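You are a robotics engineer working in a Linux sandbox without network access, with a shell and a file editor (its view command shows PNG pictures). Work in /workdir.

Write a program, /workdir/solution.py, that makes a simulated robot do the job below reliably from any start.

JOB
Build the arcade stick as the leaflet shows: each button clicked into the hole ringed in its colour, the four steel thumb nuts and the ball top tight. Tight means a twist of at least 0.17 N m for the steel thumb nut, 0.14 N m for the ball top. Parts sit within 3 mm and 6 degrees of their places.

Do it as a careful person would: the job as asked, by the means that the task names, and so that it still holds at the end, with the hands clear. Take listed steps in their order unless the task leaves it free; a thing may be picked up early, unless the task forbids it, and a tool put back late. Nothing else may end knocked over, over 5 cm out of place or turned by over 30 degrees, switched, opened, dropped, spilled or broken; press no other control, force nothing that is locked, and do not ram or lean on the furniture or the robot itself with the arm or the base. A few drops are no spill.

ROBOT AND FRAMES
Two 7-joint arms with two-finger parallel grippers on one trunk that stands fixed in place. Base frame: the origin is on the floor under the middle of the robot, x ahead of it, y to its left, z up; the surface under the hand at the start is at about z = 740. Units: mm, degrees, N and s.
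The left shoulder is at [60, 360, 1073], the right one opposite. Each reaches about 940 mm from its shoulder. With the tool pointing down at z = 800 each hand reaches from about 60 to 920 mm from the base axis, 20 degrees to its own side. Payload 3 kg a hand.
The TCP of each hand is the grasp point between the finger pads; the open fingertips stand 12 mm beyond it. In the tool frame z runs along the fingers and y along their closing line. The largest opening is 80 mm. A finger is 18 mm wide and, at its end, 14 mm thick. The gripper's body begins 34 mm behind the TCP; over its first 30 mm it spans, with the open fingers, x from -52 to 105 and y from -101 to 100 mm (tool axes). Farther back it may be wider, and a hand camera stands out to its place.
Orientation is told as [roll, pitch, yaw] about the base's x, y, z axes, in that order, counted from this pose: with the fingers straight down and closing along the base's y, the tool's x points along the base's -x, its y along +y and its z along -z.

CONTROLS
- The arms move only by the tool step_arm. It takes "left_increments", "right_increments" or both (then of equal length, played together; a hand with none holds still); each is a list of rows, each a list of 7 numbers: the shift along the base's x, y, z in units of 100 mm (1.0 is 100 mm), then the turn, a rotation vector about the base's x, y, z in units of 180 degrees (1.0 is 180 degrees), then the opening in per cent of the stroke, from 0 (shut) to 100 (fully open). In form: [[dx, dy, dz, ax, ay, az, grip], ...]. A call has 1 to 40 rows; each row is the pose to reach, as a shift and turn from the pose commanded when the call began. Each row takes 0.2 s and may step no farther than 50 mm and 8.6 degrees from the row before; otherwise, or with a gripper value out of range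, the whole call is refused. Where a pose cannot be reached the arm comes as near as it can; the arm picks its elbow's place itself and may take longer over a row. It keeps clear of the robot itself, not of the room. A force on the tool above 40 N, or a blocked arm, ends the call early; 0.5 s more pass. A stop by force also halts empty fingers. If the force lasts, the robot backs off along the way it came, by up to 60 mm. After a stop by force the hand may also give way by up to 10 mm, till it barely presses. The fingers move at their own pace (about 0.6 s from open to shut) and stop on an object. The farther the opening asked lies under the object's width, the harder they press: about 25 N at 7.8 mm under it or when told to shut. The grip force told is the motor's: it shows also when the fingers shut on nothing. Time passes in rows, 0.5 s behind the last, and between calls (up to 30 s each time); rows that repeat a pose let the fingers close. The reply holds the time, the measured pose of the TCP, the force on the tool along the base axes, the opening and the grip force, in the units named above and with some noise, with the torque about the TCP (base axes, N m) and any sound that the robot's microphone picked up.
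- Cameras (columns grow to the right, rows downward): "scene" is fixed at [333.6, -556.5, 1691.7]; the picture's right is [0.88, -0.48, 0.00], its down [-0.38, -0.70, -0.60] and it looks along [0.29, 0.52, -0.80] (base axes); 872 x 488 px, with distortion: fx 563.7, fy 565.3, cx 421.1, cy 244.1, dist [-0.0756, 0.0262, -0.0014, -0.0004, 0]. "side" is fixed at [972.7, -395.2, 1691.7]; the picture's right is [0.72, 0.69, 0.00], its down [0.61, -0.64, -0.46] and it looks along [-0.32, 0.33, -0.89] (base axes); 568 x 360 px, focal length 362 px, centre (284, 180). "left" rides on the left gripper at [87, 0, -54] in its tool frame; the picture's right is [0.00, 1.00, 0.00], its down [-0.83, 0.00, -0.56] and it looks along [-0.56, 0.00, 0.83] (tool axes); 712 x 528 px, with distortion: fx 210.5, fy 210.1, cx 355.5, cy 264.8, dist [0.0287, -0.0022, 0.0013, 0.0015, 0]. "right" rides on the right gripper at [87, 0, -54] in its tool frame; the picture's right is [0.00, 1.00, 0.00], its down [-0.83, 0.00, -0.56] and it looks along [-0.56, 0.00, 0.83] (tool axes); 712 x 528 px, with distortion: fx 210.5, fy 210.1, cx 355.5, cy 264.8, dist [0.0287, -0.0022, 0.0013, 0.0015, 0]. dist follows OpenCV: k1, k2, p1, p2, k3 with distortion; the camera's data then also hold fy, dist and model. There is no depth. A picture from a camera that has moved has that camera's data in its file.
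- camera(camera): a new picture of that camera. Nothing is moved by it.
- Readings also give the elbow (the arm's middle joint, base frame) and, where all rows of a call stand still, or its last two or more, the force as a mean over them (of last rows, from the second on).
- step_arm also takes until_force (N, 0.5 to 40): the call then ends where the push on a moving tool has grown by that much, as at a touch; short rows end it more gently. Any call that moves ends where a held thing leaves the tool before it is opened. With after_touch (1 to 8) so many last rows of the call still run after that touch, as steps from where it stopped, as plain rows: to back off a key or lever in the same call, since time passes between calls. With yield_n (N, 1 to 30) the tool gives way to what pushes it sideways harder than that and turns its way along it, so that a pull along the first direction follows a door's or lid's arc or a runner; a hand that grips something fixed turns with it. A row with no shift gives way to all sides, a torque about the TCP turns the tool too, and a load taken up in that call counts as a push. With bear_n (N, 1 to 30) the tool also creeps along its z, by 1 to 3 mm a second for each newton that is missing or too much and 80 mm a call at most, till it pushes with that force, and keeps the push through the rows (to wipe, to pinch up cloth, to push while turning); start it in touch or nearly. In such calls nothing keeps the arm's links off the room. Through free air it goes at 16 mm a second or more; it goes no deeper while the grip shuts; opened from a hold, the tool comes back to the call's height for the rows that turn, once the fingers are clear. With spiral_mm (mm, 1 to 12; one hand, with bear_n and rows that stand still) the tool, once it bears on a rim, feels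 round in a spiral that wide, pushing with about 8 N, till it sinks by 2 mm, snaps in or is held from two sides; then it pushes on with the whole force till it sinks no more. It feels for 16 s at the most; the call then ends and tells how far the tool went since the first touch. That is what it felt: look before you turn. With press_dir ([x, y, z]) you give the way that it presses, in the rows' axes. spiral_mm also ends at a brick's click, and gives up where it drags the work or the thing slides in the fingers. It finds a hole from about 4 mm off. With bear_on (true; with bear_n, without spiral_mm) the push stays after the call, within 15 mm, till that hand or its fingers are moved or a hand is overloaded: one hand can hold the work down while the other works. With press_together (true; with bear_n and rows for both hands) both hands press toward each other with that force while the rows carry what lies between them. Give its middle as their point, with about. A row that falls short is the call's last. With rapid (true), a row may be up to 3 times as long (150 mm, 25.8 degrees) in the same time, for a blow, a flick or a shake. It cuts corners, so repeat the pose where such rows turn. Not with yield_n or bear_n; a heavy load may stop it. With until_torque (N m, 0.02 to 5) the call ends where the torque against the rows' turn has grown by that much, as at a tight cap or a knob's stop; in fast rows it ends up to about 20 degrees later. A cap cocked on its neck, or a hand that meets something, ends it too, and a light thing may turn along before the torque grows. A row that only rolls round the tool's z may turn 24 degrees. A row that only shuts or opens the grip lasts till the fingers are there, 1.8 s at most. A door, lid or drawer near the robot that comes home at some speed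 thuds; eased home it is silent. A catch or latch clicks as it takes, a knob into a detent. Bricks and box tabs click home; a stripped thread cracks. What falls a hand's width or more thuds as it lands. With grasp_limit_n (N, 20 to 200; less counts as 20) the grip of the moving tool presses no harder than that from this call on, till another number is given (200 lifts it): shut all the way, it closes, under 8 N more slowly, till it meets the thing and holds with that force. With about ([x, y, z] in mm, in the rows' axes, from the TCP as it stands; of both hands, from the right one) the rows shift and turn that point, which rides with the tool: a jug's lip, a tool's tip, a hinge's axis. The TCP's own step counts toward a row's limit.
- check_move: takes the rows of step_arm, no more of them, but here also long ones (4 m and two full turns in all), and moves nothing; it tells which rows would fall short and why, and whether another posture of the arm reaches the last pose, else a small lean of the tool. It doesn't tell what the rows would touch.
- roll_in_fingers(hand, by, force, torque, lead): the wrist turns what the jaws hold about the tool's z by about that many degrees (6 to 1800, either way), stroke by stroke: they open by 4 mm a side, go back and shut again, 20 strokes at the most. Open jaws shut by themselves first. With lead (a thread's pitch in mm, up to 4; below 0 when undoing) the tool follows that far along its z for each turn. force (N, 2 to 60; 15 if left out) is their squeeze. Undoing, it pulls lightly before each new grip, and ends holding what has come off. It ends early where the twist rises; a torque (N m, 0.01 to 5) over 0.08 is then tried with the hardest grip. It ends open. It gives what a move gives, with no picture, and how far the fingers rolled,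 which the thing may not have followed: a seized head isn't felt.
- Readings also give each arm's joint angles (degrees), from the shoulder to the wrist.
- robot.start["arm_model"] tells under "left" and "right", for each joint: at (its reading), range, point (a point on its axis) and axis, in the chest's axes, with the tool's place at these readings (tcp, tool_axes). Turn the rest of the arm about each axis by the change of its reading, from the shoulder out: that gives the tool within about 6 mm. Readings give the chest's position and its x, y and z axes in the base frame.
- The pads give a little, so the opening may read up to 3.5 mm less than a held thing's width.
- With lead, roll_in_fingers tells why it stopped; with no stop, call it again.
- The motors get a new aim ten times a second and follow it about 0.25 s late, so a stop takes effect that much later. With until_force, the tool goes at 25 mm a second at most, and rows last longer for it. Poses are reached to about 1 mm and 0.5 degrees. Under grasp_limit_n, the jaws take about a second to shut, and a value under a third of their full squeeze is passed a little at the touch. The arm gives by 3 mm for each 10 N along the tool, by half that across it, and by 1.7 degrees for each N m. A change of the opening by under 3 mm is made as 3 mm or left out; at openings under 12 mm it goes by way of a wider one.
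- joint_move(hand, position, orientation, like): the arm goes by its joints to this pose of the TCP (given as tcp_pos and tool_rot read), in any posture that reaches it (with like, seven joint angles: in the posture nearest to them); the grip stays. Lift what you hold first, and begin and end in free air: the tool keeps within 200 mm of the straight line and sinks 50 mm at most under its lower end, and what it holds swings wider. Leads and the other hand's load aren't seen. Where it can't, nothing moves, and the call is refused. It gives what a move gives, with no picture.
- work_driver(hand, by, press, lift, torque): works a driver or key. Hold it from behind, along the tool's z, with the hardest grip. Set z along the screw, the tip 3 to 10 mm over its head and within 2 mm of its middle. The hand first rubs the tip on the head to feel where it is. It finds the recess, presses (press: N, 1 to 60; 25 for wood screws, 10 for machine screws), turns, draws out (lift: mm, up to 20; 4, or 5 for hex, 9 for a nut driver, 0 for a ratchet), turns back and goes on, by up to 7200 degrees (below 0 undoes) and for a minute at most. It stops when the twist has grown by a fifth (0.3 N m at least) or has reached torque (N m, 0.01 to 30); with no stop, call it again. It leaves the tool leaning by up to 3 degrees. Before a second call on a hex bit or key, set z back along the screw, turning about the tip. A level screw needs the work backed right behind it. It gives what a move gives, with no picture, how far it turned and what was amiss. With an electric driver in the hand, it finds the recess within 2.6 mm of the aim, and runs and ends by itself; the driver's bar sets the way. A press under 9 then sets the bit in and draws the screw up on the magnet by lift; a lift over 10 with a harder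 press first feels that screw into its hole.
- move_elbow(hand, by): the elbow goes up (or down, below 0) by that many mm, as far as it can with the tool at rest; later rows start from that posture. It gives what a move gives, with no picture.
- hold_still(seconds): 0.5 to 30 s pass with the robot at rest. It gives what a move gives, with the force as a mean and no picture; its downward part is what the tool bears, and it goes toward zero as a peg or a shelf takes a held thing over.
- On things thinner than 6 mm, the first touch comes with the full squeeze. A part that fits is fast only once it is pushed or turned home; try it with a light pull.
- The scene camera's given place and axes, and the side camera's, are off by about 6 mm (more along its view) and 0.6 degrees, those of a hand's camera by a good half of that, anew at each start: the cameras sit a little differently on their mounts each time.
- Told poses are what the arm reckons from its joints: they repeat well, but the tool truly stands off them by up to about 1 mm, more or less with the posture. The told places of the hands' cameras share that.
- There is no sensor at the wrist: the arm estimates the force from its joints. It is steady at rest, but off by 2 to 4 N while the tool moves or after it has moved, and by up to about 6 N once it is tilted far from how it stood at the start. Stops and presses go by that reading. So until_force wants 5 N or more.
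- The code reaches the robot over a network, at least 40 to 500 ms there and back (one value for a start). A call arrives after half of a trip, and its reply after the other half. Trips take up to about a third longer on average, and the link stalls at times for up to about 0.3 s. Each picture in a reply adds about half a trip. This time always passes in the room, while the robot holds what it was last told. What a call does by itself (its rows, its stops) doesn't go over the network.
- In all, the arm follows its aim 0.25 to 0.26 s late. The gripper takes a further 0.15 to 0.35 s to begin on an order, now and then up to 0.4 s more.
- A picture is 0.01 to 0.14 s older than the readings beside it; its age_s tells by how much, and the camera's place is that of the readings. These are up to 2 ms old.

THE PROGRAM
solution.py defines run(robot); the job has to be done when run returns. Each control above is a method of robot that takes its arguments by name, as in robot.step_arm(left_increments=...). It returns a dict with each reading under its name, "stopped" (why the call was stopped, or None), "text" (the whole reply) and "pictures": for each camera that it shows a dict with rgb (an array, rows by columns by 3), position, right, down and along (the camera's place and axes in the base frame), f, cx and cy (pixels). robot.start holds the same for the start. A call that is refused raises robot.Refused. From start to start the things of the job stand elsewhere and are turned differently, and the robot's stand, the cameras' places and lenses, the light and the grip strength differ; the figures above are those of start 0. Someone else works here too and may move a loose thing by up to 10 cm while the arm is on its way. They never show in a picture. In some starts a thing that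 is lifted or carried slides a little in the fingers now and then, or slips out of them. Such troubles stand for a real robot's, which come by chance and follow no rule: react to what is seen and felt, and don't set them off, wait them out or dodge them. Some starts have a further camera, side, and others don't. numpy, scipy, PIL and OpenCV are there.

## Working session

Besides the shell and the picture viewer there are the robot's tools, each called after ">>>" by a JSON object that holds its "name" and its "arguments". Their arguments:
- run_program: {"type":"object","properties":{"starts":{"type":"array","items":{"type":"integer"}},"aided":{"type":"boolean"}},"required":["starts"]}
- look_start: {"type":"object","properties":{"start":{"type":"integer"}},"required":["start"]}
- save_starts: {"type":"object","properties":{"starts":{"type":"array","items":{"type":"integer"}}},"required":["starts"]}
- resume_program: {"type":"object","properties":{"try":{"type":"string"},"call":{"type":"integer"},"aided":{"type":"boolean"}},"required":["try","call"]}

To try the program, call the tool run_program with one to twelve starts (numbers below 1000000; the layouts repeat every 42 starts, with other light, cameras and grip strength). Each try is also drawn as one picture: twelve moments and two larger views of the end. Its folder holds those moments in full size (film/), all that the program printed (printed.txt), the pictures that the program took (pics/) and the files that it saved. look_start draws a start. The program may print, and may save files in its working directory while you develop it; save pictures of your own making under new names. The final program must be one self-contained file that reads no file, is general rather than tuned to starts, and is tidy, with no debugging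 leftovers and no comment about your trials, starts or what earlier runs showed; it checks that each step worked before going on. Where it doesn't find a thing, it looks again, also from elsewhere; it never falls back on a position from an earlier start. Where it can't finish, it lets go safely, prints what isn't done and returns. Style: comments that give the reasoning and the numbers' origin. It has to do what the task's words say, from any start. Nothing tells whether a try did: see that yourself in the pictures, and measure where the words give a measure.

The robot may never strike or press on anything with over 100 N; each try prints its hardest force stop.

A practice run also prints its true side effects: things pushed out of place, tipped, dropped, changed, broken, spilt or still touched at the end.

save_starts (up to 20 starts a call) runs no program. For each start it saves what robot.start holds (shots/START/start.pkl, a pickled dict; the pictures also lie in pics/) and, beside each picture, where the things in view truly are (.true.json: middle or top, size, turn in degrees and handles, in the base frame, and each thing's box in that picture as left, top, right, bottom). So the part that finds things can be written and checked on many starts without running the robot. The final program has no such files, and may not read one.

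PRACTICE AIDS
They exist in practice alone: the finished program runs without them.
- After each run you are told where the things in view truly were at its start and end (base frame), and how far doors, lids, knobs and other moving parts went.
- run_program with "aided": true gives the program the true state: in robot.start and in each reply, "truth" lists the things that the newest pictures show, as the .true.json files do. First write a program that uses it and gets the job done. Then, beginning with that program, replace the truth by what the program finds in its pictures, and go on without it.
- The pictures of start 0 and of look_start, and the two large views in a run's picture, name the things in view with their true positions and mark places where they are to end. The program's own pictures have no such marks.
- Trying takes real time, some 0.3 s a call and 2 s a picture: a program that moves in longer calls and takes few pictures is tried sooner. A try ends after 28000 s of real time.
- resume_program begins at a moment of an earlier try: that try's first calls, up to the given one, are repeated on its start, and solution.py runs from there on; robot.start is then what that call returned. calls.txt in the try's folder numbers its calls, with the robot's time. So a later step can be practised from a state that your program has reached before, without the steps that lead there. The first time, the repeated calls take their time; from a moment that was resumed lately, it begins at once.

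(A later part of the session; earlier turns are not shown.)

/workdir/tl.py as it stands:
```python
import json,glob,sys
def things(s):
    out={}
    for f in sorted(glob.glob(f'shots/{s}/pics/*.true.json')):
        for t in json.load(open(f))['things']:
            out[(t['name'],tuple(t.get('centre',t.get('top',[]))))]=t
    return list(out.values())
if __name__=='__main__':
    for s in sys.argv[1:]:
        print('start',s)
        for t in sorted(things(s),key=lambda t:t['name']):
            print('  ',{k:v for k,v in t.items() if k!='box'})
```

```bash
cd /workdir; python3 - <<'E'
from tl import things
import pickle,os
for s in sorted(int(x) for x in os.listdir('shots')):
    T=things(s); st=pickle.load(open(f'shots/{s}/start.pkl','rb'))
    o=f'{s:2d} '
    for n in ['encoder board','dust washer','control panel','lever unit','shaft sleeve']:
        t=[t for t in T if t['name']==n]
        o+= (f"{n[:3]} {[int(v) for v in t[0]['centre']]} y{t[0]['yaw']:.0f} t{t[0]['tilt']} | " if t else n[:3]+' - | ')
    print(o, 'side' in st['pictures'], len(T))
E
```

```text
 0 enc [819, 66, 759] y74 t21 | dus [798, -54, 757] y-91 t0 | con [640, 321, 768] y-5 t0 | lev [780, 168, 780] y-93 t0 | sha [745, -236, 757] y2 t0 |  True 16
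 1 enc [741, 94, 758] y-10 t20 | dus [763, -23, 757] y-85 t0 | con [571, 371, 768] y-6 t0 | lev [738, 211, 780] y7 t0 | sha [661, -65, 757] y-50 t0 |  True 16
 2 enc [737, 100, 761] y-94 t0 | dus [729, -10, 757] y-94 t0 | con [610, 404, 768] y-2 t0 | lev [764, 248, 780] y-69 t0 | sha [764, -177, 757] y147 t0 |  True 16
 3 enc [757, 30, 759] y179 t23 | dus [754, -52, 757] y-88 t0 | con [619, 364, 768] y15 t0 | lev [755, 169, 780] y89 t0 | sha [661, -117, 757] y158 t0 |  True 16
 4 enc [747, -74, 756] y-159 t22 | dus [745, -50, 760] y-98 t18 | con [643, 378, 768] y-8 t0 | lev [743, 206, 780] y146 t0 | sha [513, -171, 757] y85 t0 |  True 16
 5 enc [796, 19, 761] y-92 t0 | dus [793, -92, 757] y-92 t0 | con [683, 315, 768] y1 t0 | lev [748, 185, 780] y-96 t0 | sha [828, -156, 757] y8 t0 |  True 16
 6 enc [747, 10, 761] y-90 t0 | dus [747, -101, 757] y-90 t0 | con [628, 299, 768] y4 t0 | lev [740, 126, 780] y37 t0 | sha [449, 52, 757] y-31 t0 |  True 16
 7 enc [744, -265, 762] y-88 t2 | dus [734, -230, 758] y-90 t1 | con [625, 170, 768] y0 t0 | lev [751, 30, 780] y-176 t0 | sha [776, -420, 757] y64 t0 |  True 16
 8 enc [733, 18, 761] y-88 t0 | dus [737, -93, 757] y-88 t0 | con [705, 283, 768] y2 t0 | lev [758, 139, 780] y-8 t0 | sha [764, 83, 757] y86 t0 |  True 16
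 9 enc [755, 96, 759] y52 t20 | dus [737, -28, 757] y-90 t0 | con [639, 389, 768] y-6 t0 | lev [737, 208, 780] y86 t0 | sha [641, 268, 757] y178 t0 |  True 16
10 enc [711, 23, 757] y93 t21 | dus [734, -109, 757] y-90 t0 | con [649, 286, 768] y2 t0 | lev [735, 130, 780] y61 t0 | sha [758, 46, 763] y-17 t0 |  True 16
11 enc [745, 0, 761] y-90 t0 | dus [745, -111, 757] y-90 t0 | con [689, 301, 768] y-8 t0 | lev [763, 154, 780] y-83 t0 | sha [701, 4, 757] y135 t0 |  True 16
12 enc [724, -104, 746] y-97 t0 | dus [734, 6, 757] y-93 t0 | con [567, 403, 768] y-4 t0 | lev [751, 247, 780] y-63 t0 | sha [897, -195, 757] y-34 t0 |  True 16
13 enc [739, -128, 764] y-70 t4 | dus [741, -87, 758] y-88 t4 | con [541, 315, 768] y-9 t0 | lev [762, 237, 780] y-71 t0 | sha [706, 104, 757] y-16 t0 |  True 16
14 enc [740, 4, 761] y-85 t0 | dus [751, -106, 757] y-85 t0 | con [531, 271, 768] y14 t0 | lev [745, 135, 780] y-93 t0 | sha [685, -246, 757] y49 t0 |  True 16
15 enc [723, -12, 757] y-85 t21 | dus [757, -135, 757] y-86 t0 | con [614, 308, 768] y-18 t0 | lev [748, 117, 780] y-78 t0 | sha [697, -89, 757] y173 t0 |  True 16
16 enc [745, -32, 757] y-167 t19 | dus [760, -180, 757] y-88 t0 | con [600, 257, 768] y18 t0 | lev [749, 87, 780] y92 t0 | sha [491, -272, 757] y50 t0 |  True 16
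17 enc [740, 59, 761] y-89 t0 | dus [741, -52, 757] y-89 t0 | con [633, 413, 768] y2 t0 | lev [757, 228, 780] y107 t0 | sha [522, -165, 757] y-45 t0 |  True 16
18 enc [801, -44, 750] y145 t7 | dus [811, -1, 760] y-84 t20 | con [673, 383, 768] y3 t0 | lev [794, 237, 780] y-92 t0 | sha [707, 269, 757] y-84 t0 |  True 16
19 enc [689, -194, 746] y-130 t0 | dus [795, -61, 757] y-90 t0 | con [637, 286, 768] y-1 t0 | lev [809, 152, 780] y-91 t0 | sha [696, -109, 757] y-111 t0 |  True 16
20 enc [786, -244, 750] y174 t11 | dus [798, -207, 760] y-89 t19 | con [587, 163, 768] y-8 t0 | lev [811, 28, 780] y-67 t0 | sha [722, -496, 757] y49 t0 |  True 16
21 enc [762, 36, 761] y-95 t0 | dus [752, -75, 757] y-95 t0 | con [553, 311, 768] y-8 t0 | lev [726, 163, 780] y-81 t0 | sha [731, -234, 757] y122 t0 |  True 16
22 enc [750, -37, 761] y-88 t0 | dus [755, -148, 757] y-88 t0 | con [661, 288, 768] y0 t0 | lev [724, 138, 780] y13 t0 | sha [630, 176, 757] y-129 t0 |  True 16
23 enc [740, 47, 761] y-92 t0 | dus [736, -64, 757] y-92 t0 | con [542, 294, 768] y-4 t0 | lev [735, 173, 780] y-87 t0 | sha [729, 240, 757] y139 t0 |  True 16
24 enc [733, 61, 759] y3 t25 | dus [739, -62, 757] y-87 t0 | con [635, 353, 768] y-7 t0 | lev [751, 202, 780] y-105 t0 | sha [812, -287, 757] y-105 t0 |  True 16
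25 enc [736, -7, 761] y-89 t0 | dus [738, -118, 757] y-89 t0 | con [563, 267, 768] y-13 t0 | lev [733, 105, 780] y-83 t0 | sha [792, 104, 757] y-38 t0 |  True 16
26 enc [753, -11, 761] y-86 t0 | dus [761, -122, 757] y-86 t0 | con [588, 276, 768] y-9 t0 | lev [740, 105, 780] y-82 t0 | sha [765, 193, 757] y-89 t0 |  True 16
27 enc [757, -194, 746] y-68 t0 | dus [734, -121, 757] y-88 t0 | con [566, 305, 768] y14 t0 | lev [751, 107, 780] y136 t0 | sha [756, -383, 757] y79 t0 |  True 16
28 enc [742, 134, 761] y-2 t0 | dus [754, 2, 757] y-82 t0 | con [624, 411, 768] y-4 t0 | lev [757, 216, 780] y-96 t0 | sha [882, -191, 757] y64 t0 |  True 16
29 enc [796, -115, 757] y-159 t6 | dus [800, -66, 757] y-91 t0 | con [631, 311, 768] y0 t0 | lev [798, 161, 780] y-68 t0 | sha [785, -250, 757] y65 t0 |  True 16
30 enc [762, -25, 759] y64 t21 | dus [745, -111, 757] y-90 t0 | con [565, 317, 768] y-14 t0 | lev [759, 112, 780] y-66 t0 | sha [764, -306, 757] y149 t0 |  True 16
31 enc [752, -59, 759] y-177 t26 | dus [749, -158, 757] y-83 t0 | con [619, 285, 768] y12 t0 | lev [740, 116, 780] y-75 t0 | sha [622, -387, 757] y-153 t0 |  True 16
32 enc [742, 34, 760] y18 t19 | dus [730, -106, 757] y-93 t0 | con [631, 303, 768] y9 t0 | lev [740, 122, 780] y-170 t0 | sha [768, -36, 763] y39 t0 |  True 16
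33 enc [776, -177, 749] y-71 t4 | dus [745, -111, 757] y-90 t0 | con [577, 310, 768] y4 t0 | lev [745, 154, 780] y-114 t0 | sha [458, 6, 757] y-116 t0 |  True 16
34 enc [727, 6, 752] y-81 t0 | dus [757, -46, 757] y-92 t0 | con [570, 394, 768] y10 t0 | lev [749, 218, 780] y64 t0 | sha [648, -148, 757] y-127 t0 |  True 16
35 enc [762, 59, 761] y-89 t0 | dus [764, -52, 757] y-89 t0 | con [643, 393, 768] y5 t0 | lev [737, 239, 780] y-92 t0 | sha [561, -284, 757] y45 t0 |  True 16
36 enc [797, 6, 761] y50 t0 | dus [803, -106, 757] y-93 t0 | con [697, 279, 768] y-3 t0 | lev [804, 137, 780] y-90 t0 | sha [867, -386, 757] y-44 t0 |  True 16
37 enc [741, 51, 761] y157 t0 | dus [729, -35, 757] y-90 t0 | con [560, 322, 768] y3 t0 | lev [758, 178, 780] y-73 t0 | sha [641, -138, 757] y114 t0 |  True 16
38 enc [747, 119, 761] y-84 t0 | dus [759, 8, 757] y-84 t0 | con [705, 391, 768] y1 t0 | lev [732, 244, 780] y128 t0 | sha [433, 73, 757] y-159 t0 |  True 16
39 enc [850, -30, 761] y151 t0 | dus [845, -161, 757] y-90 t0 | con [728, 257, 768] y12 t0 | lev [840, 78, 780] y28 t0 | sha [836, -471, 757] y-11 t0 |  True 16
40 enc [745, -78, 757] y7 t17 | dus [741, -150, 757] y-89 t0 | con [642, 226, 768] y14 t0 | lev [757, 64, 780] y-76 t0 | sha [371, -252, 757] y107 t0 |  True 16
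41 enc [720, -136, 752] y-91 t0 | dus [750, -122, 757] y-90 t0 | con [537, 279, 768] y-22 t0 | lev [754, 152, 780] y-27 t0 | sha [609, -260, 757] y76 t0 |  True 16
42 enc [819, 66, 759] y74 t21 | dus [798, -54, 757] y-91 t0 | con [640, 321, 768] y-5 t0 | lev [780, 168, 780] y-93 t0 | sha [745, -236, 757] y2 t0 |  True 16
43 enc [741, 94, 758] y-10 t20 | dus [763, -23, 757] y-85 t0 | con [571, 371, 768] y-6 t0 | lev [738, 211, 780] y7 t0 | sha [661, -65, 757] y-50 t0 |  True 16
44 enc [737, 100, 761] y-94 t0 | dus [729, -10, 757] y-94 t0 | con [610, 404, 768] y-2 t0 | lev [764, 248, 780] y-69 t0 | sha [764, -177, 757] y147 t0 |  True 16
45 enc [757, 30, 759] y179 t23 | dus [754, -52, 757] y-88 t0 | con [619, 364, 768] y15 t0 | lev [755, 169, 780] y89 t0 | sha [661, -117, 757] y158 t0 |  True 16
46 enc [747, -74, 756] y-159 t22 | dus [745, -51, 760] y-98 t18 | con [643, 378, 768] y-8 t0 | lev [743, 206, 780] y146 t0 | sha [513, -171, 757] y85 t0 |  True 16
47 enc [796, 19, 761] y-92 t0 | dus [793, -92, 757] y-92 t0 | con [683, 315, 768] y1 t0 | lev [748, 185, 780] y-96 t0 | sha [828, -156, 757] y8 t0 |  True 16
48 enc [747, 10, 761] y-90 t0 | dus [747, -101, 757] y-90 t0 | con [628, 299, 768] y4 t0 | lev [740, 126, 780] y37 t0 | sha [449, 52, 757] y-31 t0 |  True 16
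49 enc [744, -265, 762] y-88 t2 | dus [734, -230, 758] y-90 t1 | con [625, 170, 768] y0 t0 | lev [751, 30, 780] y-176 t0 | sha [776, -420, 757] y64 t0 |  True 16
54 enc [724, -104, 746] y-97 t0 | dus [734, 6, 757] y-93 t0 | con [567, 404, 768] y-4 t0 | lev [751, 247, 780] y-63 t0 | sha [897, -195, 757] y-34 t0 |  True 16
84 enc [819, 66, 759] y74 t21 | dus [798, -54, 757] y-91 t0 | con [640, 321, 768] y-5 t0 | lev [780, 168, 780] y-93 t0 | sha [745, -236, 757] y2 t0 |  True 16
85 enc [741, 94, 758] y-10 t20 | dus [763, -23, 757] y-85 t0 | con [571, 371, 768] y-6 t0 | lev [738, 211, 780] y7 t0 | sha [661, -65, 757] y-50 t0 |  True 16
86 enc [737, 100, 761] y-94 t0 | dus [729, -10, 757] y-94 t0 | con [610, 404, 768] y-2 t0 | lev [764, 248, 780] y-69 t0 | sha [764, -177, 757] y147 t0 |  True 16
91 enc [744, -265, 762] y-88 t2 | dus [734, -230, 758] y-90 t1 | con [625, 170, 768] y0 t0 | lev [751, 30, 780] y-176 t0 | sha [776, -420, 757] y64 t0 |  True 16
96 enc [724, -104, 746] y-97 t0 | dus [734, 6, 757] y-93 t0 | con [567, 404, 768] y-4 t0 | lev [751, 247, 780] y-63 t0 | sha [897, -195, 757] y-34 t0 |  True 16
```

```bash
mkdir -p /workdir/dev && cd /workdir/dev && cat > base0.py <<'E'
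import math, time
import numpy as np, cv2
from scipy.spatial.transform import Rotation as Rot
R0=np.diag([-1.,1,-1])
def rpy(r,p,y): return Rot.from_euler('xyz',[r,p,y],degrees=True).as_matrix()@R0
class Bot:
    def __init__(s,robot):
        s.r=robot; s.last=robot.start; s.cmd={}; s.grip={}
        for h in ('left','right'):
            s.cmd[h]=s.pose(h); s.grip[h]=100*s.last[h+'_grip_width']/80
    def pose(s,h): return np.array(s.last[h+'_tcp_pos'],float), rpy(*s.last[h+'_tool_rot'])
    def rows(s,h,p,R,g,step=45,ang=8):
        p0,Ra=s.cmd[h]
        d=np.array(p,float)-p0; w=Rot.from_matrix(R@Ra.T).as_rotvec(degrees=True)
        n=max(1,int(math.ceil(max(np.linalg.norm(d)/step,np.linalg.norm(w)/ang))))
        return [list(d*k/n/100)+list(w*k/n/180)+[g] for k in range(1,n+1)]
    def go(s,h,p,R=None,g=None,step=45,ang=8,hold=0,**kw):
        if R is None: R=s.cmd[h][1]
        if g is None: g=s.grip[h]
        rows=s.rows(h,p,R,g,step,ang); rows+= [rows[-1]]*hold
        t=time.time()
        s.last=s.r.step_arm(**{h+'_increments':rows},**kw)
        s.grip[h]=g
        s.cmd[h]=(np.array(p,float),R) if not s.last['stopped'] else s.pose(h)
        print('go',h,np.round(p,1),'->',s.last[h+'_tcp_pos'],s.last[h+'_tool_rot'],'F',s.last[h+'_contact_force'],'w',s.last[h+'_grip_width'],s.last['stopped'],list(s.last['pictures']),'t',s.last['time_s'],round(time.time()-t,1))
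        return s.last
    def pic(s,c):
        t=time.time(); r=s.r.camera(camera=c); print('pic',c,round(time.time()-t,1)); return r['pictures'][c]
CAM=np.array([87.,0,-54])
E
cat > e1.py <<'E'
def run(robot):
    import os
    print(os.getcwd(), os.listdir('.'))
    b=Bot(robot)
    r=b.go('left',[500,450,1050]); print(r['text'])
    # leaflet views
    for (y,z,x) in [(-20,930,760)]:
        R=rpy(0,-25,0)
        b.go('right',[x,y,z+60],R); b.pic('right')
    b.pic('scene')
    for y in (-90,-10,70):
        for x,z in ((850,980),(820,900)):
            b.go('right',[x,y,z],rpy(0,-15,0)); b.pic('right')
    print(b.last['text'])
E
cat base0.py e1.py > ../solution.py; cd ..; python3 - <<'E'
import pickle,numpy as np,cv2
s=pickle.load(open('shots/0/start.pkl','rb'))
def ray(p,uv):
    K=np.array([[p['f'],0,p['cx']],[0,p.get('fy',p['f']),p['cy']],[0,0,1]])
    n=cv2.undistortPoints(np.array([[uv]],float),K,np.array(p.get('dist',np.zeros(5))))[0,0]
    return p['position'],p['right']*n[0]+p['down']*n[1]+p['along']
def tri(a,b):
    A=np.zeros((3,3));B=np.zeros(3)
    for o,d in (a,b):
        d=d/np.linalg.norm(d);M=np.eye(3)-np.outer(d,d);A+=M;B+=M@o
    return np.linalg.solve(A,B)
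P=s['pictures']
for uv in [(464,160),(571,292)]:
    o,d=ray(P['scene'],uv); print(o+d*(740-o[2])/d[2])
print(tri(ray(P['scene'],(529,49)),ray(P['side'],(480,160))))
print(tri(ray(P['scene'],(670,177)),ray(P['side'],(363,340))))
E
```

```text
[881.531827   233.69261804 740.        ]
[ 878.38604149 -182.34604789  740.        ]
[1000.29528702  199.04178478 1017.25619339]
[1026.28409047 -228.08230458 1004.60525535]
```

View /workdir/shots/0/pics/000_side.png

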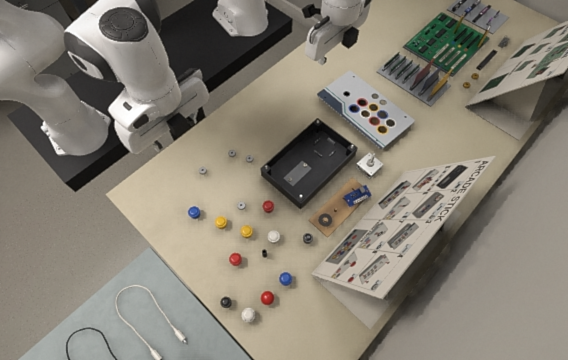

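```bash
cd /workdir/dev && cat > e1.py <<'E'
def run(robot):
    import os
    print(os.getcwd(), os.listdir('.'))
    b=Bot(robot)
    r=b.go('left',[450,480,1080]); print(r['text'])
    R=rpy(0,-31,0)
    n=np.array([-0.906,0,0.423]); up=np.array([0.423,0,0.906])
    b.go('right',[650,-100,1036],R)
    for s in (270,170):
        for y in ((-110,20,150) if s==270 else (150,20,-110)):
            c=np.array([880,y,740])+up*s+n*145
            b.go('right',c-R@CAM,R); b.pic('right')
    print(b.last['text'])
    R=rpy(0,0,0)
    b.go('right',[700,-100,950],R)
    b.go('right',[820,-120,860],R); b.pic('right')
    R=rpy(0,25,0)
    for p in ([600,50,900],[760,30,850],[740,168,880],[590,-200,900]):
        b.go('right',p,R); b.pic('right')
    b.pic('scene')
E
cat base0.py e1.py > ../solution.py
```

```text
(no output)
```

>>> {"name": "run_program", "arguments": {"starts": [0], "aided": true}}

```text
start 0: the program ran to its end; ended at 34 s after 26 calls; force stops 0; side effects: none; picture: runs/004_start0/film.png
truly, at the start (base frame, mm): lever unit middle [780.0, 168.0, 780.0], turned -93.0 degrees; encoder board middle [819.0, 66.0, 759.0], turned 74.0 degrees; shaft sleeve middle [745.0, -236.0, 757.0], turned 2.0 degrees; dust washer middle [798.0, -54.0, 757.0], turned -91.0 degrees; control panel middle [640.0, 321.0, 768.0], turned -5.0 degrees; steel thumb nut middle [597.0, -183.0, 746.0], turned 176.0 degrees; steel thumb nut middle [502.0, -60.0, 746.0], turned 147.0 degrees; steel thumb nut middle [431.0, -184.0, 746.0], turned 165.0 degrees; steel thumb nut middle [450.0, -83.0, 746.0], turned -133.0 degrees; red arcade button middle [701.0, -300.0, 755.0], turned 42.0 degrees; yellow arcade button middle [667.0, -227.0, 755.0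], turned -96.0 degrees; blue arcade button middle [831.0, -246.0, 755.0], turned 111.0 degrees; white arcade button middle [825.0, -371.0, 755.0], turned 86.0 degrees; blue arcade button middle [521.0, -289.0, 755.0], turned 172.0 degrees; white arcade button middle [731.0, -187.0, 755.0], turned 168.0 degrees; red arcade button middle [657.0, -134.0, 755.0], turned -95.0 degrees
truly, at the end (base frame, mm): lever unit middle [780.0, 168.0, 780.0], turned -93.0 degrees; encoder board middle [819.0, 66.0, 759.0], turned 74.0 degrees; shaft sleeve middle [745.0, -236.0, 757.0], turned 2.0 degrees; dust washer middle [798.0, -54.0, 757.0], turned -91.0 degrees; control panel middle [640.0, 321.0, 768.0], turned -5.0 degrees; steel thumb nut middle [597.0, -183.0, 746.0], turned 176.0 degrees; steel thumb nut middle [502.0, -60.0, 746.0], turned 147.0 degrees; steel thumb nut middle [431.0, -184.0, 746.0], turned 165.0 degrees; steel thumb nut middle [450.0, -83.0, 746.0], turned -133.0 degrees; red arcade button middle [701.0, -300.0, 755.0], turned 42.0 degrees; yellow arcade button middle [667.0, -227.0, 755.0], turned -96.0 degrees; blue arcade button middle [831.0, -246.0, 755.0], turned 111.0 degrees; white arcade button middle [825.0, -371.0, 755.0], turned 86.0 degrees; blue arcade button middle [521.0, -289.0, 755.0], turned 172.0 degrees; white arcade button middle [731.0, -187.0, 755.0], turned 168.0 degrees; red arcade button middle [657.0, -134.0, 755.0], turned -95.0 degrees
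.0, 0.0], [0.0, 0.0, 1.0]]
go right [ 650 -100 1036] -> [649.7, -99.6, 1036.6] [0.1, -30.8, -0.4] F [-1.1, 1.2, -1.3] w 80.0 None [] t 4.1 0.4
go right [ 965.2 -110.  1044.5] -> [913.7, -108.8, 1043.3] [0.3, -30.9, -0.2] F [-0.3, 1.9, -0.5] w 80.0 None [] t 7.0 0.7
pic right 0.7
go right [ 965.2   20.  1044.5] -> [912.6, -107.4, 1042.7] [0.4, -31.0, -0.2] F [-0.8, 1.7, -0.3] w 80.0 None [] t 8.9 0.3
pic right 0.4
go right [ 965.2  150.  1044.5] -> [912.4, -102.5, 1042.2] [0.4, -31.1, -0.2] F [-1.9, 0.6, -1.2] w 80.0 None [] t 10.5 0.3
pic right 0.5
go right [922.9 150.  953.9] -> [869.2, -102.2, 953.2] [0.2, -31.2, -0.2] F [-0.3, 0.7, -0.8] w 80.0 None [] t 12.7 0.4
pic right 0.6
go right [922.9  20.  953.9] -> [870.3, -230.8, 951.7] [0.2, -31.0, -0.2] F [-0.7, 1.3, -1.4] w 80.0 None [] t 15.5 0.5
pic right 0.5
go right [ 922.9 -110.   953.9] -> [870.2, -360.7, 951.9] [0.3, -31.0, -0.2] F [-0.6, 0.9, -1.8] w 80.0 None [] t 17.7 0.4
pic right 0.5
time_s: 17.7
left_tcp_pos: [449.9, 480.1, 1079.8]
left_tool_rot: [0.0, 0.0, 0.0]
left_contact_force: [0.2, 0.4, 0.6]
left_moment: [-0.04, -0.02, -0.18]
left_grip_width: 80.0
left_finger_force: 0.0
left_joint angles: [-3.8, -25.4, -12.4, 142.8, -6.0, 62.2, -12.2]
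left_elbow: [-4.0, 373.0, 1393.0]
right_tcp_pos: [870.2, -360.7, 951.9]
right_tool_rot: [0.3, -31.0, -0.2]
right_contact_force: [-0.6, 0.9, -1.8]
right_moment: [-0.43, -0.13, 0.04]
right_grip_width: 80.0
right_finger_force: 0.0
right_joint angles: [-14.2, 43.8, 16.9, 84.4, -22.9, 23.4, 13.8]
right_elbow: [332.9, -403.9, 1247.1]
right joints allow a turn about the tool's z of: [150.0, -240.0]
chest position: [-0.0, -0.3, 1073.0]
chest axes: [[1.0, -0.0002, 0.0], [0.0002, 1.0, 0.0002], [0.0, -0.0002, 1.0]]
go right [ 700 -100  950] -> [647.6, -351.9, 948.1] [0.1, -0.2, -0.3] F [0.3, 0.4, 0.2] w 80.0 None [] t 20.8 0.6
go right [ 820 -120  860] -> [767.0, -371.7, 857.7] [0.1, 0.0, -0.2] F [0.4, 2.0, 0.1] w 80.0 None [] t 22.5 0.3
pic right 0.5
go right [600  50 900] -> [547.4, -201.3, 898.3] [-0.3, 24.5, -0.4] F [-0.9, -0.4, -0.4] w 80.0 None [] t 25.2 0.5
pic right 0.6
go right [760  30 850] -> [706.8, -221.9, 847.6] [0.1, 25.2, -0.3] F [-0.9, 0.6, 0.3] w 80.0 None [] t 27.4 0.4
pic right 0.5
go right [740 168 880] -> [687.5, -84.9, 878.5] [-0.2, 24.9, -0.3] F [-0.2, -0.7, 0.5] w 80.0 None [] t 29.5 0.4
pic right 0.5
go right [ 590 -200  900] -> [537.3, -451.6, 897.7] [0.2, 24.9, -0.2] F [-0.8, 0.0, -0.1] w 80.0 None [] t 32.6 0.6
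pic right 0.6
pic scene 0.6
```

```bash
cd /workdir/runs/004_start0; ls . pics film; head -c 2500 printed.txt; cat calls.txt | head -8 | cut -c1-300
```

```text
.:
calls.txt
film
film.png
pics
printed.txt
solution.py

film:
00_0s.png
01_7s.png
02_7s.png
03_13s.png
04_18s.png
05_18s.png
06_25s.png
07_25s.png
08_33s.png
09_34s.png
10_34s.png
11_34s.png

pics:
000_left.json
000_left.png
000_right.json
000_right.png
000_scene.json
000_scene.png
000_side.json
000_side.png
005_right.json
005_right.png
007_right.json
007_right.png
009_right.json
009_right.png
012_right.json
012_right.png
014_right.json
014_right.png
016_right.json
016_right.png
020_right.json
020_right.png
023_right.json
023_right.png
025_right.json
025_right.png
027_right.json
027_right.png
030_right.json
030_right.png
031_scene.json
031_scene.png
/workdir/runs/004_start0 ['.link', 'solution.py', 'printed.txt', 'pics']
go left [ 450  480 1080] -> [449.7, 480.2, 1079.7] [-0.1, -0.1, 0.0] F [-0.3, 0.9, 0.5] w 80.0 None [] t 2.3 0.5
time_s: 2.3
left_tcp_pos: [449.7, 480.2, 1079.7]
left_tool_rot: [-0.1, -0.1, 0.0]
left_contact_force: [-0.3, 0.9, 0.5]
left_moment: [-0.23, -0.01, -0.2]
left_grip_width: 80.0
left_finger_force: 0.1
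left_joint angles: [-3.7, -25.5, -12.4, 142.9, -5.9, 62.2, -12.2]
left_elbow: [-4.1, 374.0, 1392.8]
right_tcp_pos: [474.8, -227.6, 1036.2]
right_tool_rot: [0.0, 0.0, 0.1]
right_contact_force: [-1.1, 1.4, -0.7]
right_moment: [-0.25, -0.2, -0.04]
right_grip_width: 80.0
right_finger_force: 0.0
right_joint angles: [9.5, -17.1, 7.9, 142.4, 2.9, 54.5, 15.4]
right_elbow: [44.0, -351.1, 1398.9]
left joints allow a turn about the tool's z of: [240.0, -140.0]
chest position: [-0.1, -0.0, 1073.0]
chest axes: [[1.0, 0.0002, 0.0], [-0.0002, 1.0, 0.0], [0.0, 0.0, 1.0]]
go right [ 650 -100 1036] -> [649.7, -99.6, 1036.6] [0.1, -30.8, -0.4] F [-1.1, 1.2, -1.3] w 80.0 None [] t 4.1 0.4
go right [ 965.2 -110.  1044.5] -> [913.7, -108.8, 1043.3] [0.3, -30.9, -0.2] F [-0.3, 1.9, -0.5] w 80.0 None [] t 7.0 0.7
pic right 0.7
go right [ 965.2   20.  1044.5] -> [912.6, -107.4, 1042.7] [0.4, -31.0, -0.2] F [-0.8, 1.7, -0.3] w 80.0 None [] t 8.9 0.3
pic right 0.4
go right [ 965.2  150.  1044.5] -> [912.4, -102.5, 1042.2] [0.4, -31.1, -0.2] F [-1.9, 0.6, -1.2] w 80.0 None [] t 10.5 0.3
pic right 0.5
go right [922.9 150.  953.9] -> [869.2, -102.2, 953.2] [0.2, -31.2, -0.2] F [-0.3, 0.7, -0.8] w 80.0 None [] t 12.7 0.4
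pic right 0.6
go right [922.9  20.  953.9] -> [870.3, -230.8, 951.7] [0.2, -31.0, -0.2] F [-0.7, 1.3, -1.4] w 80.0 None [] t 15.5 0.5
pic right 0.5
go right [ 922.9 -110.   953.9] -> [870.2, -360.7, 951.9] [0.3, -31.0, -0.2] F [-0.6, 0.9, -1.8] w 80.0 None [] t 17.7 0.4
pic right 0.5
time_s: 17.7
left_tcp_pos: [449.9, 480.1, 1079.8]
left_tool_rot: [0.0, 0.0, 0.0]
left_contact_force: [0.2, 0.4, 0.6]
left_moment: [-0.04, -0.02, -0.18]
left_grip_width: 80.0
left_finger_force: 0.0
left_joint angles: [-3.8, -25.4, -12.4, 142.8, -6.0, 62.2, -12.2]
left_elbow: [-4.0, 373.0, 1393.0]
right_tcp_pos: [870.2, -360.7, 951.9]
right_tool_rot: [0.3, -31.0, -0.2]
right_contact_force: [-0.6, 0.9, -1.8]
right_moment: [-0.43, -0.13, 0.04]
right_grip_width: 80.0
right_finger_force: 0.0
right_joint angles: [-14.2, 43.8, 16.9, 84.4, -22.9, 23.4, 13.8]
right_elbow: [332.9, -403.9, 1247.1]
right joints allow a turn ab1 2.3 s step_arm
2 4.1 s step_arm
3 7.0 s step_arm
4 7.4 s camera
5 8.9 s step_arm
6 9.2 s camera
7 10.5 s step_arm
8 10.8 s camera
```

```bash
cd /workdir; cat > dev/view.py <<'E'
import cv2,sys,numpy as np
def show(files,out,scale=1,rot=True,cols=2,crop=None):
    ims=[]
    for f in files:
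        im=cv2.imread(f)
        if crop: im=im[crop[1]:crop[3],crop[0]:crop[2]]
        if rot: im=im[::-1,::-1]
        im=cv2.resize(im,None,fx=scale,fy=scale,interpolation=cv2.INTER_CUBIC if scale>1 else cv2.INTER_AREA)
        cv2.putText(im,f.split('/')[-1],(3,14),0,0.5,(0,255,255),1)
        ims.append(im)
    H=max(i.shape[0] for i in ims);W=max(i.shape[1] for i in ims)
    ims=[cv2.copyMakeBorder(i,0,H-i.shape[0],0,W-i.shape[1],cv2.BORDER_CONSTANT) for i in ims]
    cols=min(cols,len(ims))
    while len(ims)%cols: ims.append(np.zeros_like(ims[0]))
    cv2.imwrite(out,np.vstack([np.hstack(ims[i:i+cols]) for i in range(0,len(ims),cols)]))
if __name__=='__main__':
    import argparse
    a=argparse.ArgumentParser();a.add_argument('f',nargs='+');a.add_argument('-s',type=float,default=1);a.add_argument('-r',action='store_true');a.add_argument('-c',type=int,default=2);a.add_argument('-o',default='/workdir/pics/m.png');a.add_argument('-k',type=int,nargs=4)
    a=a.parse_args();show(a.f,a.o,a.s,a.r,a.c,a.k)
E
cd runs/004_start0/pics; python3 /workdir/dev/view.py 005_right.png 012_right.png -r -s 1.4
```

```text
(no output)
```

View /workdir/pics/m.png

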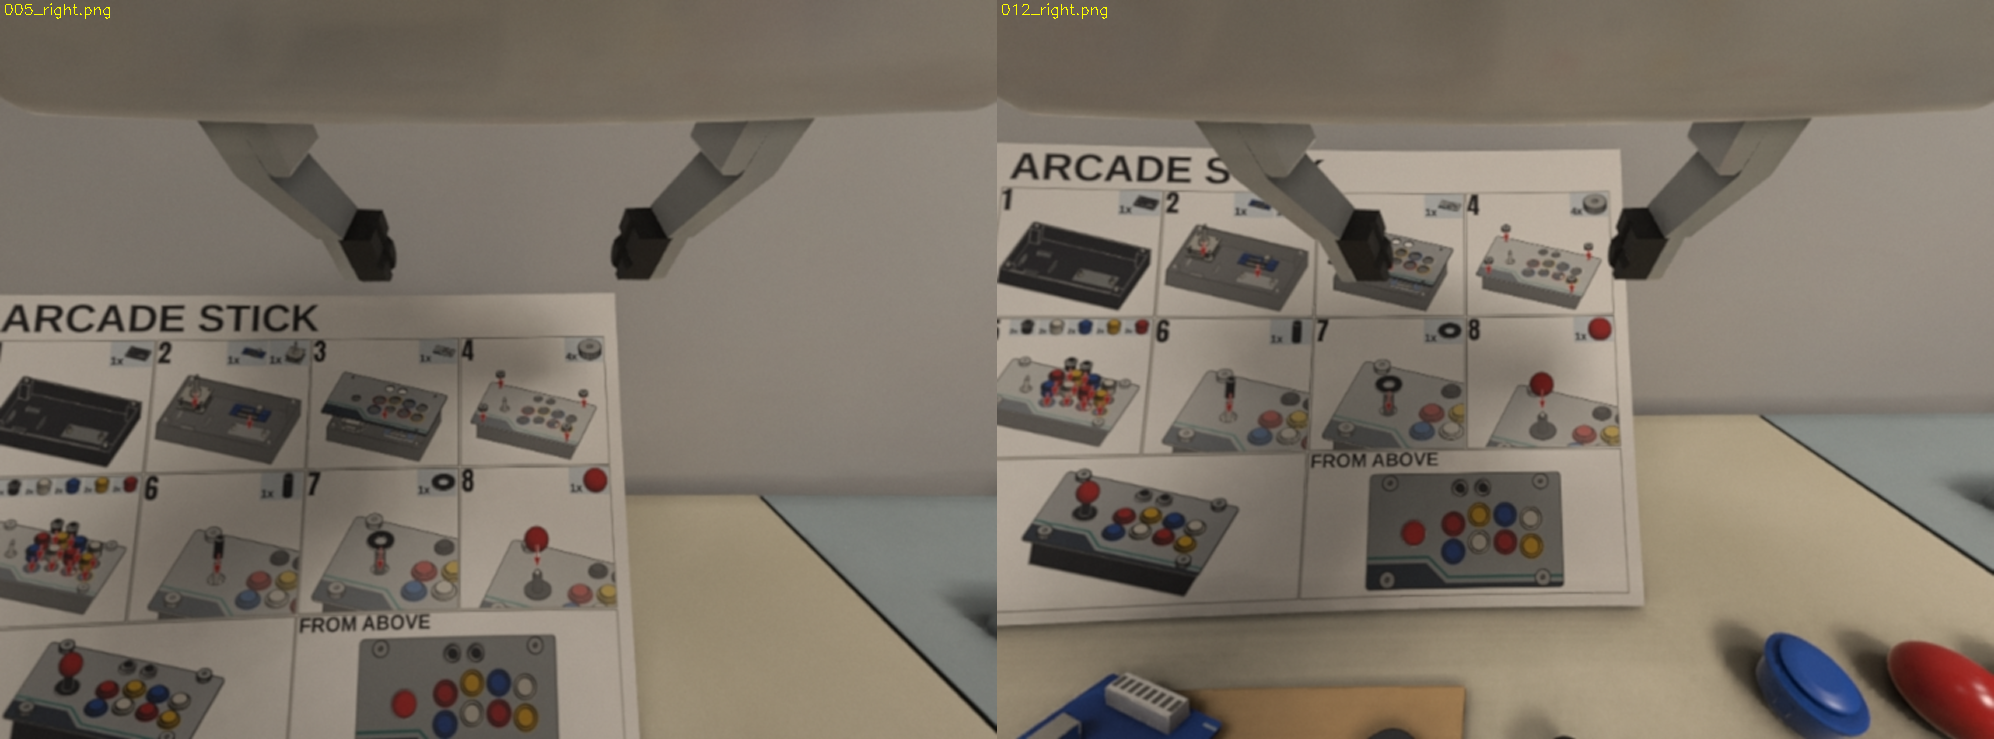

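```bash
cd /workdir/dev && sed -i 's/s.cmd\[h\]=(np.array(p,float),R) if not s.last\[.stopped.\] else s.pose(h)/s.cmd[h]=(np.array(p,float),R) if not s.last["stopped"] and np.linalg.norm(s.pose(h)[0]-p)<3 else s.pose(h)/' base0.py && cat > e1.py <<'E'
def run(robot):
    b=Bot(robot)
    def chk(h,p,R):
        p0,Ra=b.cmd[h]
        w=Rot.from_matrix(R@Ra.T).as_rotvec(degrees=True)
        t=time.time()
        r=robot.check_move(**{h+'_increments':[list((np.array(p)-p0)/100)+list(w/180)+[100]]})
        print('CHK',h,p,{k:v for k,v in r.items()},time.time()-t)
    chk('right',[965,-110,1044],rpy(0,-31,0))
    chk('right',[900,-200,760],rpy(0,0,0))
    chk('right',[900,-200,760],rpy(0,-15,0))
    chk('right',[860,-200,760],rpy(0,0,0))
    chk('right',[660,170,800],rpy(0,0,0))
    chk('left',[660,-120,800],rpy(0,0,0))
    b.go('right',[450,-480,1080])
    R=rpy(0,-20,0)
    b.go('left',[750,150,1036],R)
    r=b.go('left',[915,110,1020],R); b.pic('left'); print(r['text'])
    r=b.go('left',[880,130,990],rpy(0,-45,0)); b.pic('left'); print(r['text'])
    b.go('left',[700,150,990],rpy(0,0,0))
    R=rpy(0,34,0)
    # camera straight down above the point
    for c in ([640,40,980],[640,110,900],[640,-20,900],[640,321,980],[800,20,880],[780,168,930]):
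        b.go('left',np.array(c)-R@CAM,R); b.pic('left')
    R=rpy(0,0,0)
    for p in ([700,168,830],[740,50,800],[560,320,790],[500,320,765]):
        b.go('left',[p[0],p[1],900],R)
        b.go('left',p,R); b.pic('left')
        b.go('left',[p[0],p[1],900],R)
    b.pic('scene')
E
cat base0.py e1.py > ../solution.py
```

```text
(no output)
```

>>> {"name": "run_program", "arguments": {"starts": [0]}}

```text
start 0: the program ran to its end; ended at 48 s after 42 calls; force stops 1, the hardest at 40 N; side effects: none; picture: runs/005_start0/film.png
truly, at the start (base frame, mm): lever unit middle [780.0, 168.0, 780.0], turned -93.0 degrees; encoder board middle [819.0, 66.0, 759.0], turned 74.0 degrees; shaft sleeve middle [745.0, -236.0, 757.0], turned 2.0 degrees; dust washer middle [798.0, -54.0, 757.0], turned -91.0 degrees; control panel middle [640.0, 321.0, 768.0], turned -5.0 degrees; steel thumb nut middle [597.0, -183.0, 746.0], turned 176.0 degrees; steel thumb nut middle [502.0, -60.0, 746.0], turned 147.0 degrees; steel thumb nut middle [431.0, -184.0, 746.0], turned 165.0 degrees; steel thumb nut middle [450.0, -83.0, 746.0], turned -133.0 degrees; red arcade button middle [701.0, -300.0, 755.0], turned 42.0 degrees; yellow arcade button middle [667.0, -227.0, 755.0], turned -96.0 degrees; blue arcade button middle [831.0, -246.0, 755.0], turned 111.0 degrees; white arcade button middle [825.0, -371.0, 755.0], turned 86.0 degrees; blue arcade button middle [521.0, -289.0, 755.0], turned 172.0 degrees; white arcade button middle [731.0, -187.0, 755.0], turned 168.0 degrees; red arcade button middle [657.0, -134.0, 755.0], turned -95.0 degrees
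truly, at the end (base frame, mm): lever unit middle [780.0, 168.0, 780.0], turned -93.0 degrees; encoder board middle [819.0, 66.0, 759.0], turned 74.0 degrees; shaft sleeve middle [745.0, -236.0, 757.0], turned 2.0 degrees; dust washer middle [798.0, -54.0, 757.0], turned -91.0 degrees; control panel middle [637.0, 321.0, 768.0], turned -5.0 degrees; steel thumb nut middle [597.0, -183.0, 746.0], turned 176.0 degrees; steel thumb nut middle [502.0, -60.0, 746.0], turned 147.0 degrees; steel thumb nut middle [431.0, -184.0, 746.0], turned 165.0 degrees; steel thumb nut middle [450.0, -83.0, 746.0], turned -133.0 degrees; red arcade button middle [701.0, -300.0, 755.0], turned 42.0 degrees; yellow arcade button middle [667.0, -227.0, 755.0], turned -96.0 degrees; blue arcade button middle [831.0, -246.0, 755.0], turned 111.0 degrees; white arcade button middle [825.0, -371.0, 755.0], turned 86.0 degrees; blue arcade button middle [521.0, -289.0, 755.0], turned 172.0 degrees; white arcade button middle [731.0, -187.0, 755.0], turned 168.0 degrees; red arcade button middle [657.0, -134.0, 755.0], turned -95.0 degrees
st position: [-0.0, -0.1, 1073.0]
chest axes: [[1.0, 0.0001, 0.0], [-0.0001, 1.0, 0.0], [0.0, 0.0, 1.0]]
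go left [700 150 990] -> [699.8, 150.4, 990.8] [0.3, -0.2, 0.1] F [-0.7, -0.1, 0.0] w 80.0 None [] t 13.6 0.5
go left [681.9  40.  886.6] -> [682.7, 47.7, 893.9] [0.3, 31.4, 0.2] F [1.4, 0.2, 1.1] w 80.0 None [] t 15.7 0.8
pic left 0.6
go left [681.9 110.  806.6] -> [681.4, 110.6, 807.0] [-0.1, 34.2, -0.1] F [0.7, -0.1, 1.4] w 80.0 None [] t 17.7 0.4
pic left 0.6
go left [681.9 -20.  806.6] -> [680.3, 67.9, 806.6] [-0.1, 34.2, -0.1] F [1.7, 0.8, 1.5] w 80.0 None [] t 19.6 0.4
pic left 0.8
go left [681.9 321.  886.6] -> [681.3, 320.9, 887.2] [0.0, 33.8, -0.1] F [0.6, 0.1, 0.2] w 80.0 None [] t 22.4 0.5
pic left 0.6
go left [841.9  20.  786.6] -> [727.2, 234.0, 857.3] [0.2, 33.9, 0.1] F [0.3, 0.4, 1.8] w 80.0 None [] t 24.6 0.4
pic left 0.5
go left [821.9 168.  836.6] -> [727.1, 234.2, 857.6] [0.2, 33.9, 0.1] F [0.0, 0.3, 1.8] w 80.0 None [] t 26.1 0.4
pic left 0.5
go left [700 168 900] -> [700.1, 168.0, 899.5] [0.1, 0.0, 0.1] F [-2.3, 0.5, 1.6] w 80.0 None [] t 28.8 0.5
go left [700 168 830] -> [699.8, 167.2, 830.3] [0.1, 0.0, 0.0] F [0.7, 1.3, 0.2] w 80.0 None [] t 30.0 0.3
pic left 0.8
go left [700 168 900] -> [699.8, 167.5, 899.9] [0.1, 0.0, 0.0] F [-0.4, 0.8, 0.4] w 80.0 None [] t 31.8 0.3
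go left [740  50 900] -> [740.3, 50.0, 899.8] [0.3, 0.2, 0.1] F [-0.4, 1.0, 0.7] w 80.0 None [] t 33.2 0.3
go left [740  50 800] -> [740.0, 49.3, 800.6] [0.1, 0.0, 0.0] F [0.8, -0.3, 1.0] w 80.0 None [] t 34.6 0.3
pic left 0.5
go left [740  50 900] -> [739.6, 49.7, 899.7] [0.1, 0.1, 0.0] F [-0.2, 1.0, -0.1] w 80.0 None [] t 36.6 0.3
go left [560 320 900] -> [560.2, 320.0, 899.6] [-0.1, -0.1, 0.0] F [-0.4, -0.1, 0.4] w 80.0 None [] t 39.0 0.7
go left [560 320 790] -> [560.2, 319.1, 790.6] [0.1, 0.1, 0.0] F [0.7, -0.2, 0.1] w 80.0 None [] t 40.5 0.3
pic left 0.6
go left [560 320 900] -> [560.0, 319.9, 899.6] [0.1, 0.0, 0.1] F [-0.2, 0.6, -0.7] w 80.0 None [] t 42.6 0.3
go left [500 320 900] -> [500.0, 319.5, 899.9] [0.1, -0.1, 0.0] F [0.0, -0.1, 1.2] w 80.0 None [] t 43.9 0.5
go left [500 320 765] -> [500.0, 320.2, 782.5] [0.1, 0.3, 0.2] F [-2.1, 0.8, 3.5] w 80.0 stopped in row 3 (left hand): the force on the tool passed its limit at 40 N (the readings are from after the stop); the commanded pose is now the measured one [] t 45.5 0.4
pic left 0.6
go left [500 320 900] -> [499.9, 319.9, 899.4] [0.2, 0.2, 0.2] F [-0.6, 0.9, 0.8] w 80.0 None [] t 47.5 0.4
pic scene 0.6
```

```bash
cd /workdir/runs/005_start0; grep -A3 CHK printed.txt | cut -c1-900 | head -30; cd pics; ls *.png | tr '\n' ' '; python3 /workdir/dev/view.py $(ls *_left.png | sed -n 2,3p) -r -s 2.4 -k 150 100 562 460
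```

```text
CHK right [965, -110, 1044] {'stopped': None, 'text': 'right hand would fall short: row 1 (row 1: the arm is stretched; short by 58.0 mm and 4.0 degrees; no clear posture reaches the last pose from here)', 'right hand would fall short': 'row 1 (row 1: the arm is stretched; short by 58.0 mm and 4.0 degrees; no clear posture reaches the last pose from here)', 'pictures': {}} 0.21054792404174805
CHK right [900, -200, 760] {'stopped': None, 'text': 'right hand would fall short: row 1 (row 1: the arm is stretched; short by 61.0 mm and 0.0 degrees; no clear posture reaches the last pose from here)', 'right hand would fall short': 'row 1 (row 1: the arm is stretched; short by 61.0 mm and 0.0 degrees; no clear posture reaches the last pose from here)', 'pictures': {}} 0.21837592124938965
CHK right [900, -200, 760] {'stopped': None, 'text': 'right hand would fall short: row 1 (row 1: the arm is stretched; short by 13.0 mm and 0.0 degrees; no clear posture reaches the last pose from here)', 'right hand would fall short': 'row 1 (row 1: the arm is stretched; short by 13.0 mm and 0.0 degrees; no clear posture reaches the last pose from here)', 'pictures': {}} 0.21917247772216797
CHK right [860, -200, 760] {'stopped': None, 'text': 'right hand would fall short: row 1 (row 1: the arm is stretched; short by 18.0 mm and 0.0 degrees; no clear posture reaches the last pose from here; it does with the tool turned by [0.0, -30.0, 0.0] degrees about the base axes)', 'right hand would fall short': 'row 1 (row 1: the arm is stretched; short by 18.0 mm and 0.0 degrees; no clear posture reaches the last pose from here; it does with the tool turned by [0.0, -30.0, 0.0] degrees about the base axes)', 'pictures': {}} 0.19923138618469238
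CHK right [660, 170, 800] {'stopped': None, 'text': 'right hand would fall short: row 1 (row 1: the arm would meet the other arm; short by 75.0 mm and 0.0 degrees; no clear posture reaches the last pose from here; it does with the tool turned by [30.0, 0.0, 0.0] degrees about the base axes)', 'right hand would fall short': 'row 1 (row 1: the arm would meet the other arm; short by 75.0 mm and 0.0 degrees; no clear posture reaches the last pose from here; it does with the tool turned by [30.0, 0.0, 0.0] degrees about the base axes)', 'pictures': {}} 0.1997358798980713
CHK left [660, -120, 800] {'stopped': None, 'text': 'every row is in reach', 'every row is in reach': '', 'pictures': {}} 0.09773087501525879
go right [ 450 -480 1080] -> [450.3, -479.7, 1080.6] [0.0, 0.0, 0.1] F [-0.6, 1.3, -0.3] w 80.0 None [] t 4.8 0.5
go left [ 750  150 1036] -> [750.0, 150.5, 1036.7] [-0.1, -19.7, -0.2] F [-1.9, 0.2, 0.3] w 80.0 None [] t 6.7 0.4
go left [ 915  110 1020] -> [885.7, 116.5, 1022.1] [-0.2, -19.9, -0.2] F [-2.6, 1.2, -0.5] w 80.0 None [] t 8.7 0.7
000_left.png 000_right.png 000_scene.png 000_side.png 011_left.png 013_left.png 017_left.png 019_left.png 022_left.png 024_left.png 026_left.png 029_left.png 033_left.png 037_left.png 042_left.png 047_left.png 049_scene.png 
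```

View /workdir/pics/m.png

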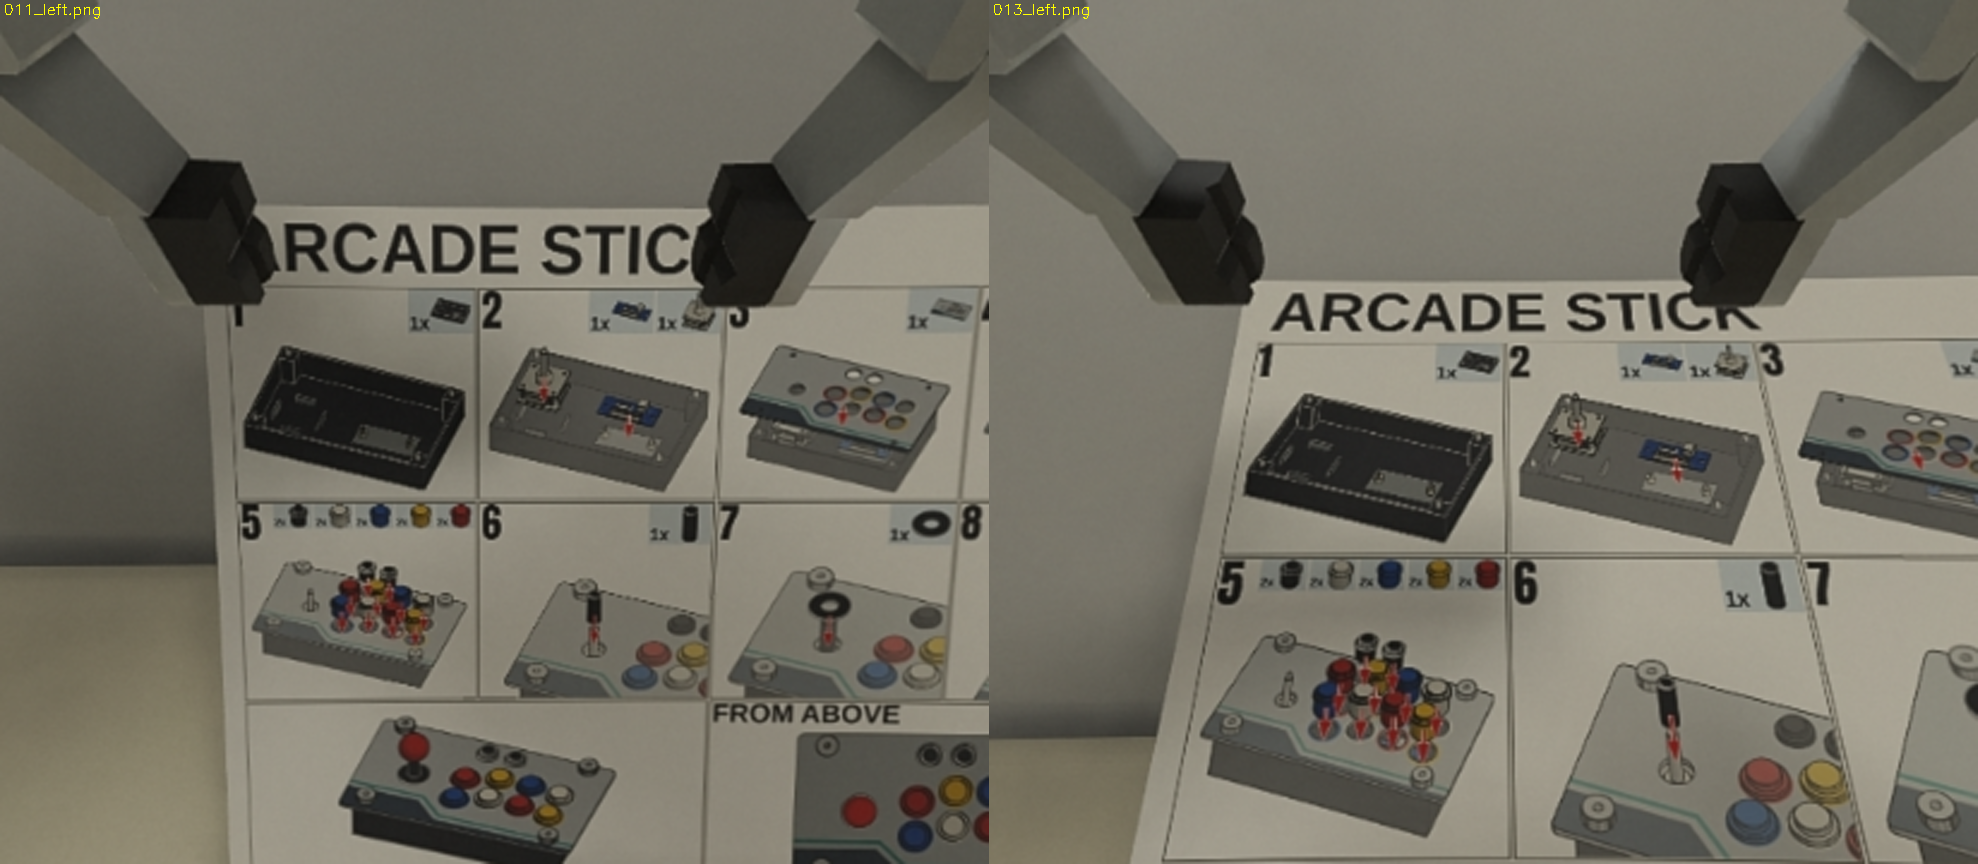

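```bash
cd /workdir/runs/005_start0/pics; python3 /workdir/dev/view.py 017_left.png 019_left.png 022_left.png 024_left.png -r -s 1.4; python3 /workdir/dev/view.py 026_left.png 033_left.png 037_left.png 047_left.png -r -s 1.4 -o /workdir/pics/m2.png
```

```text
(no output)
```

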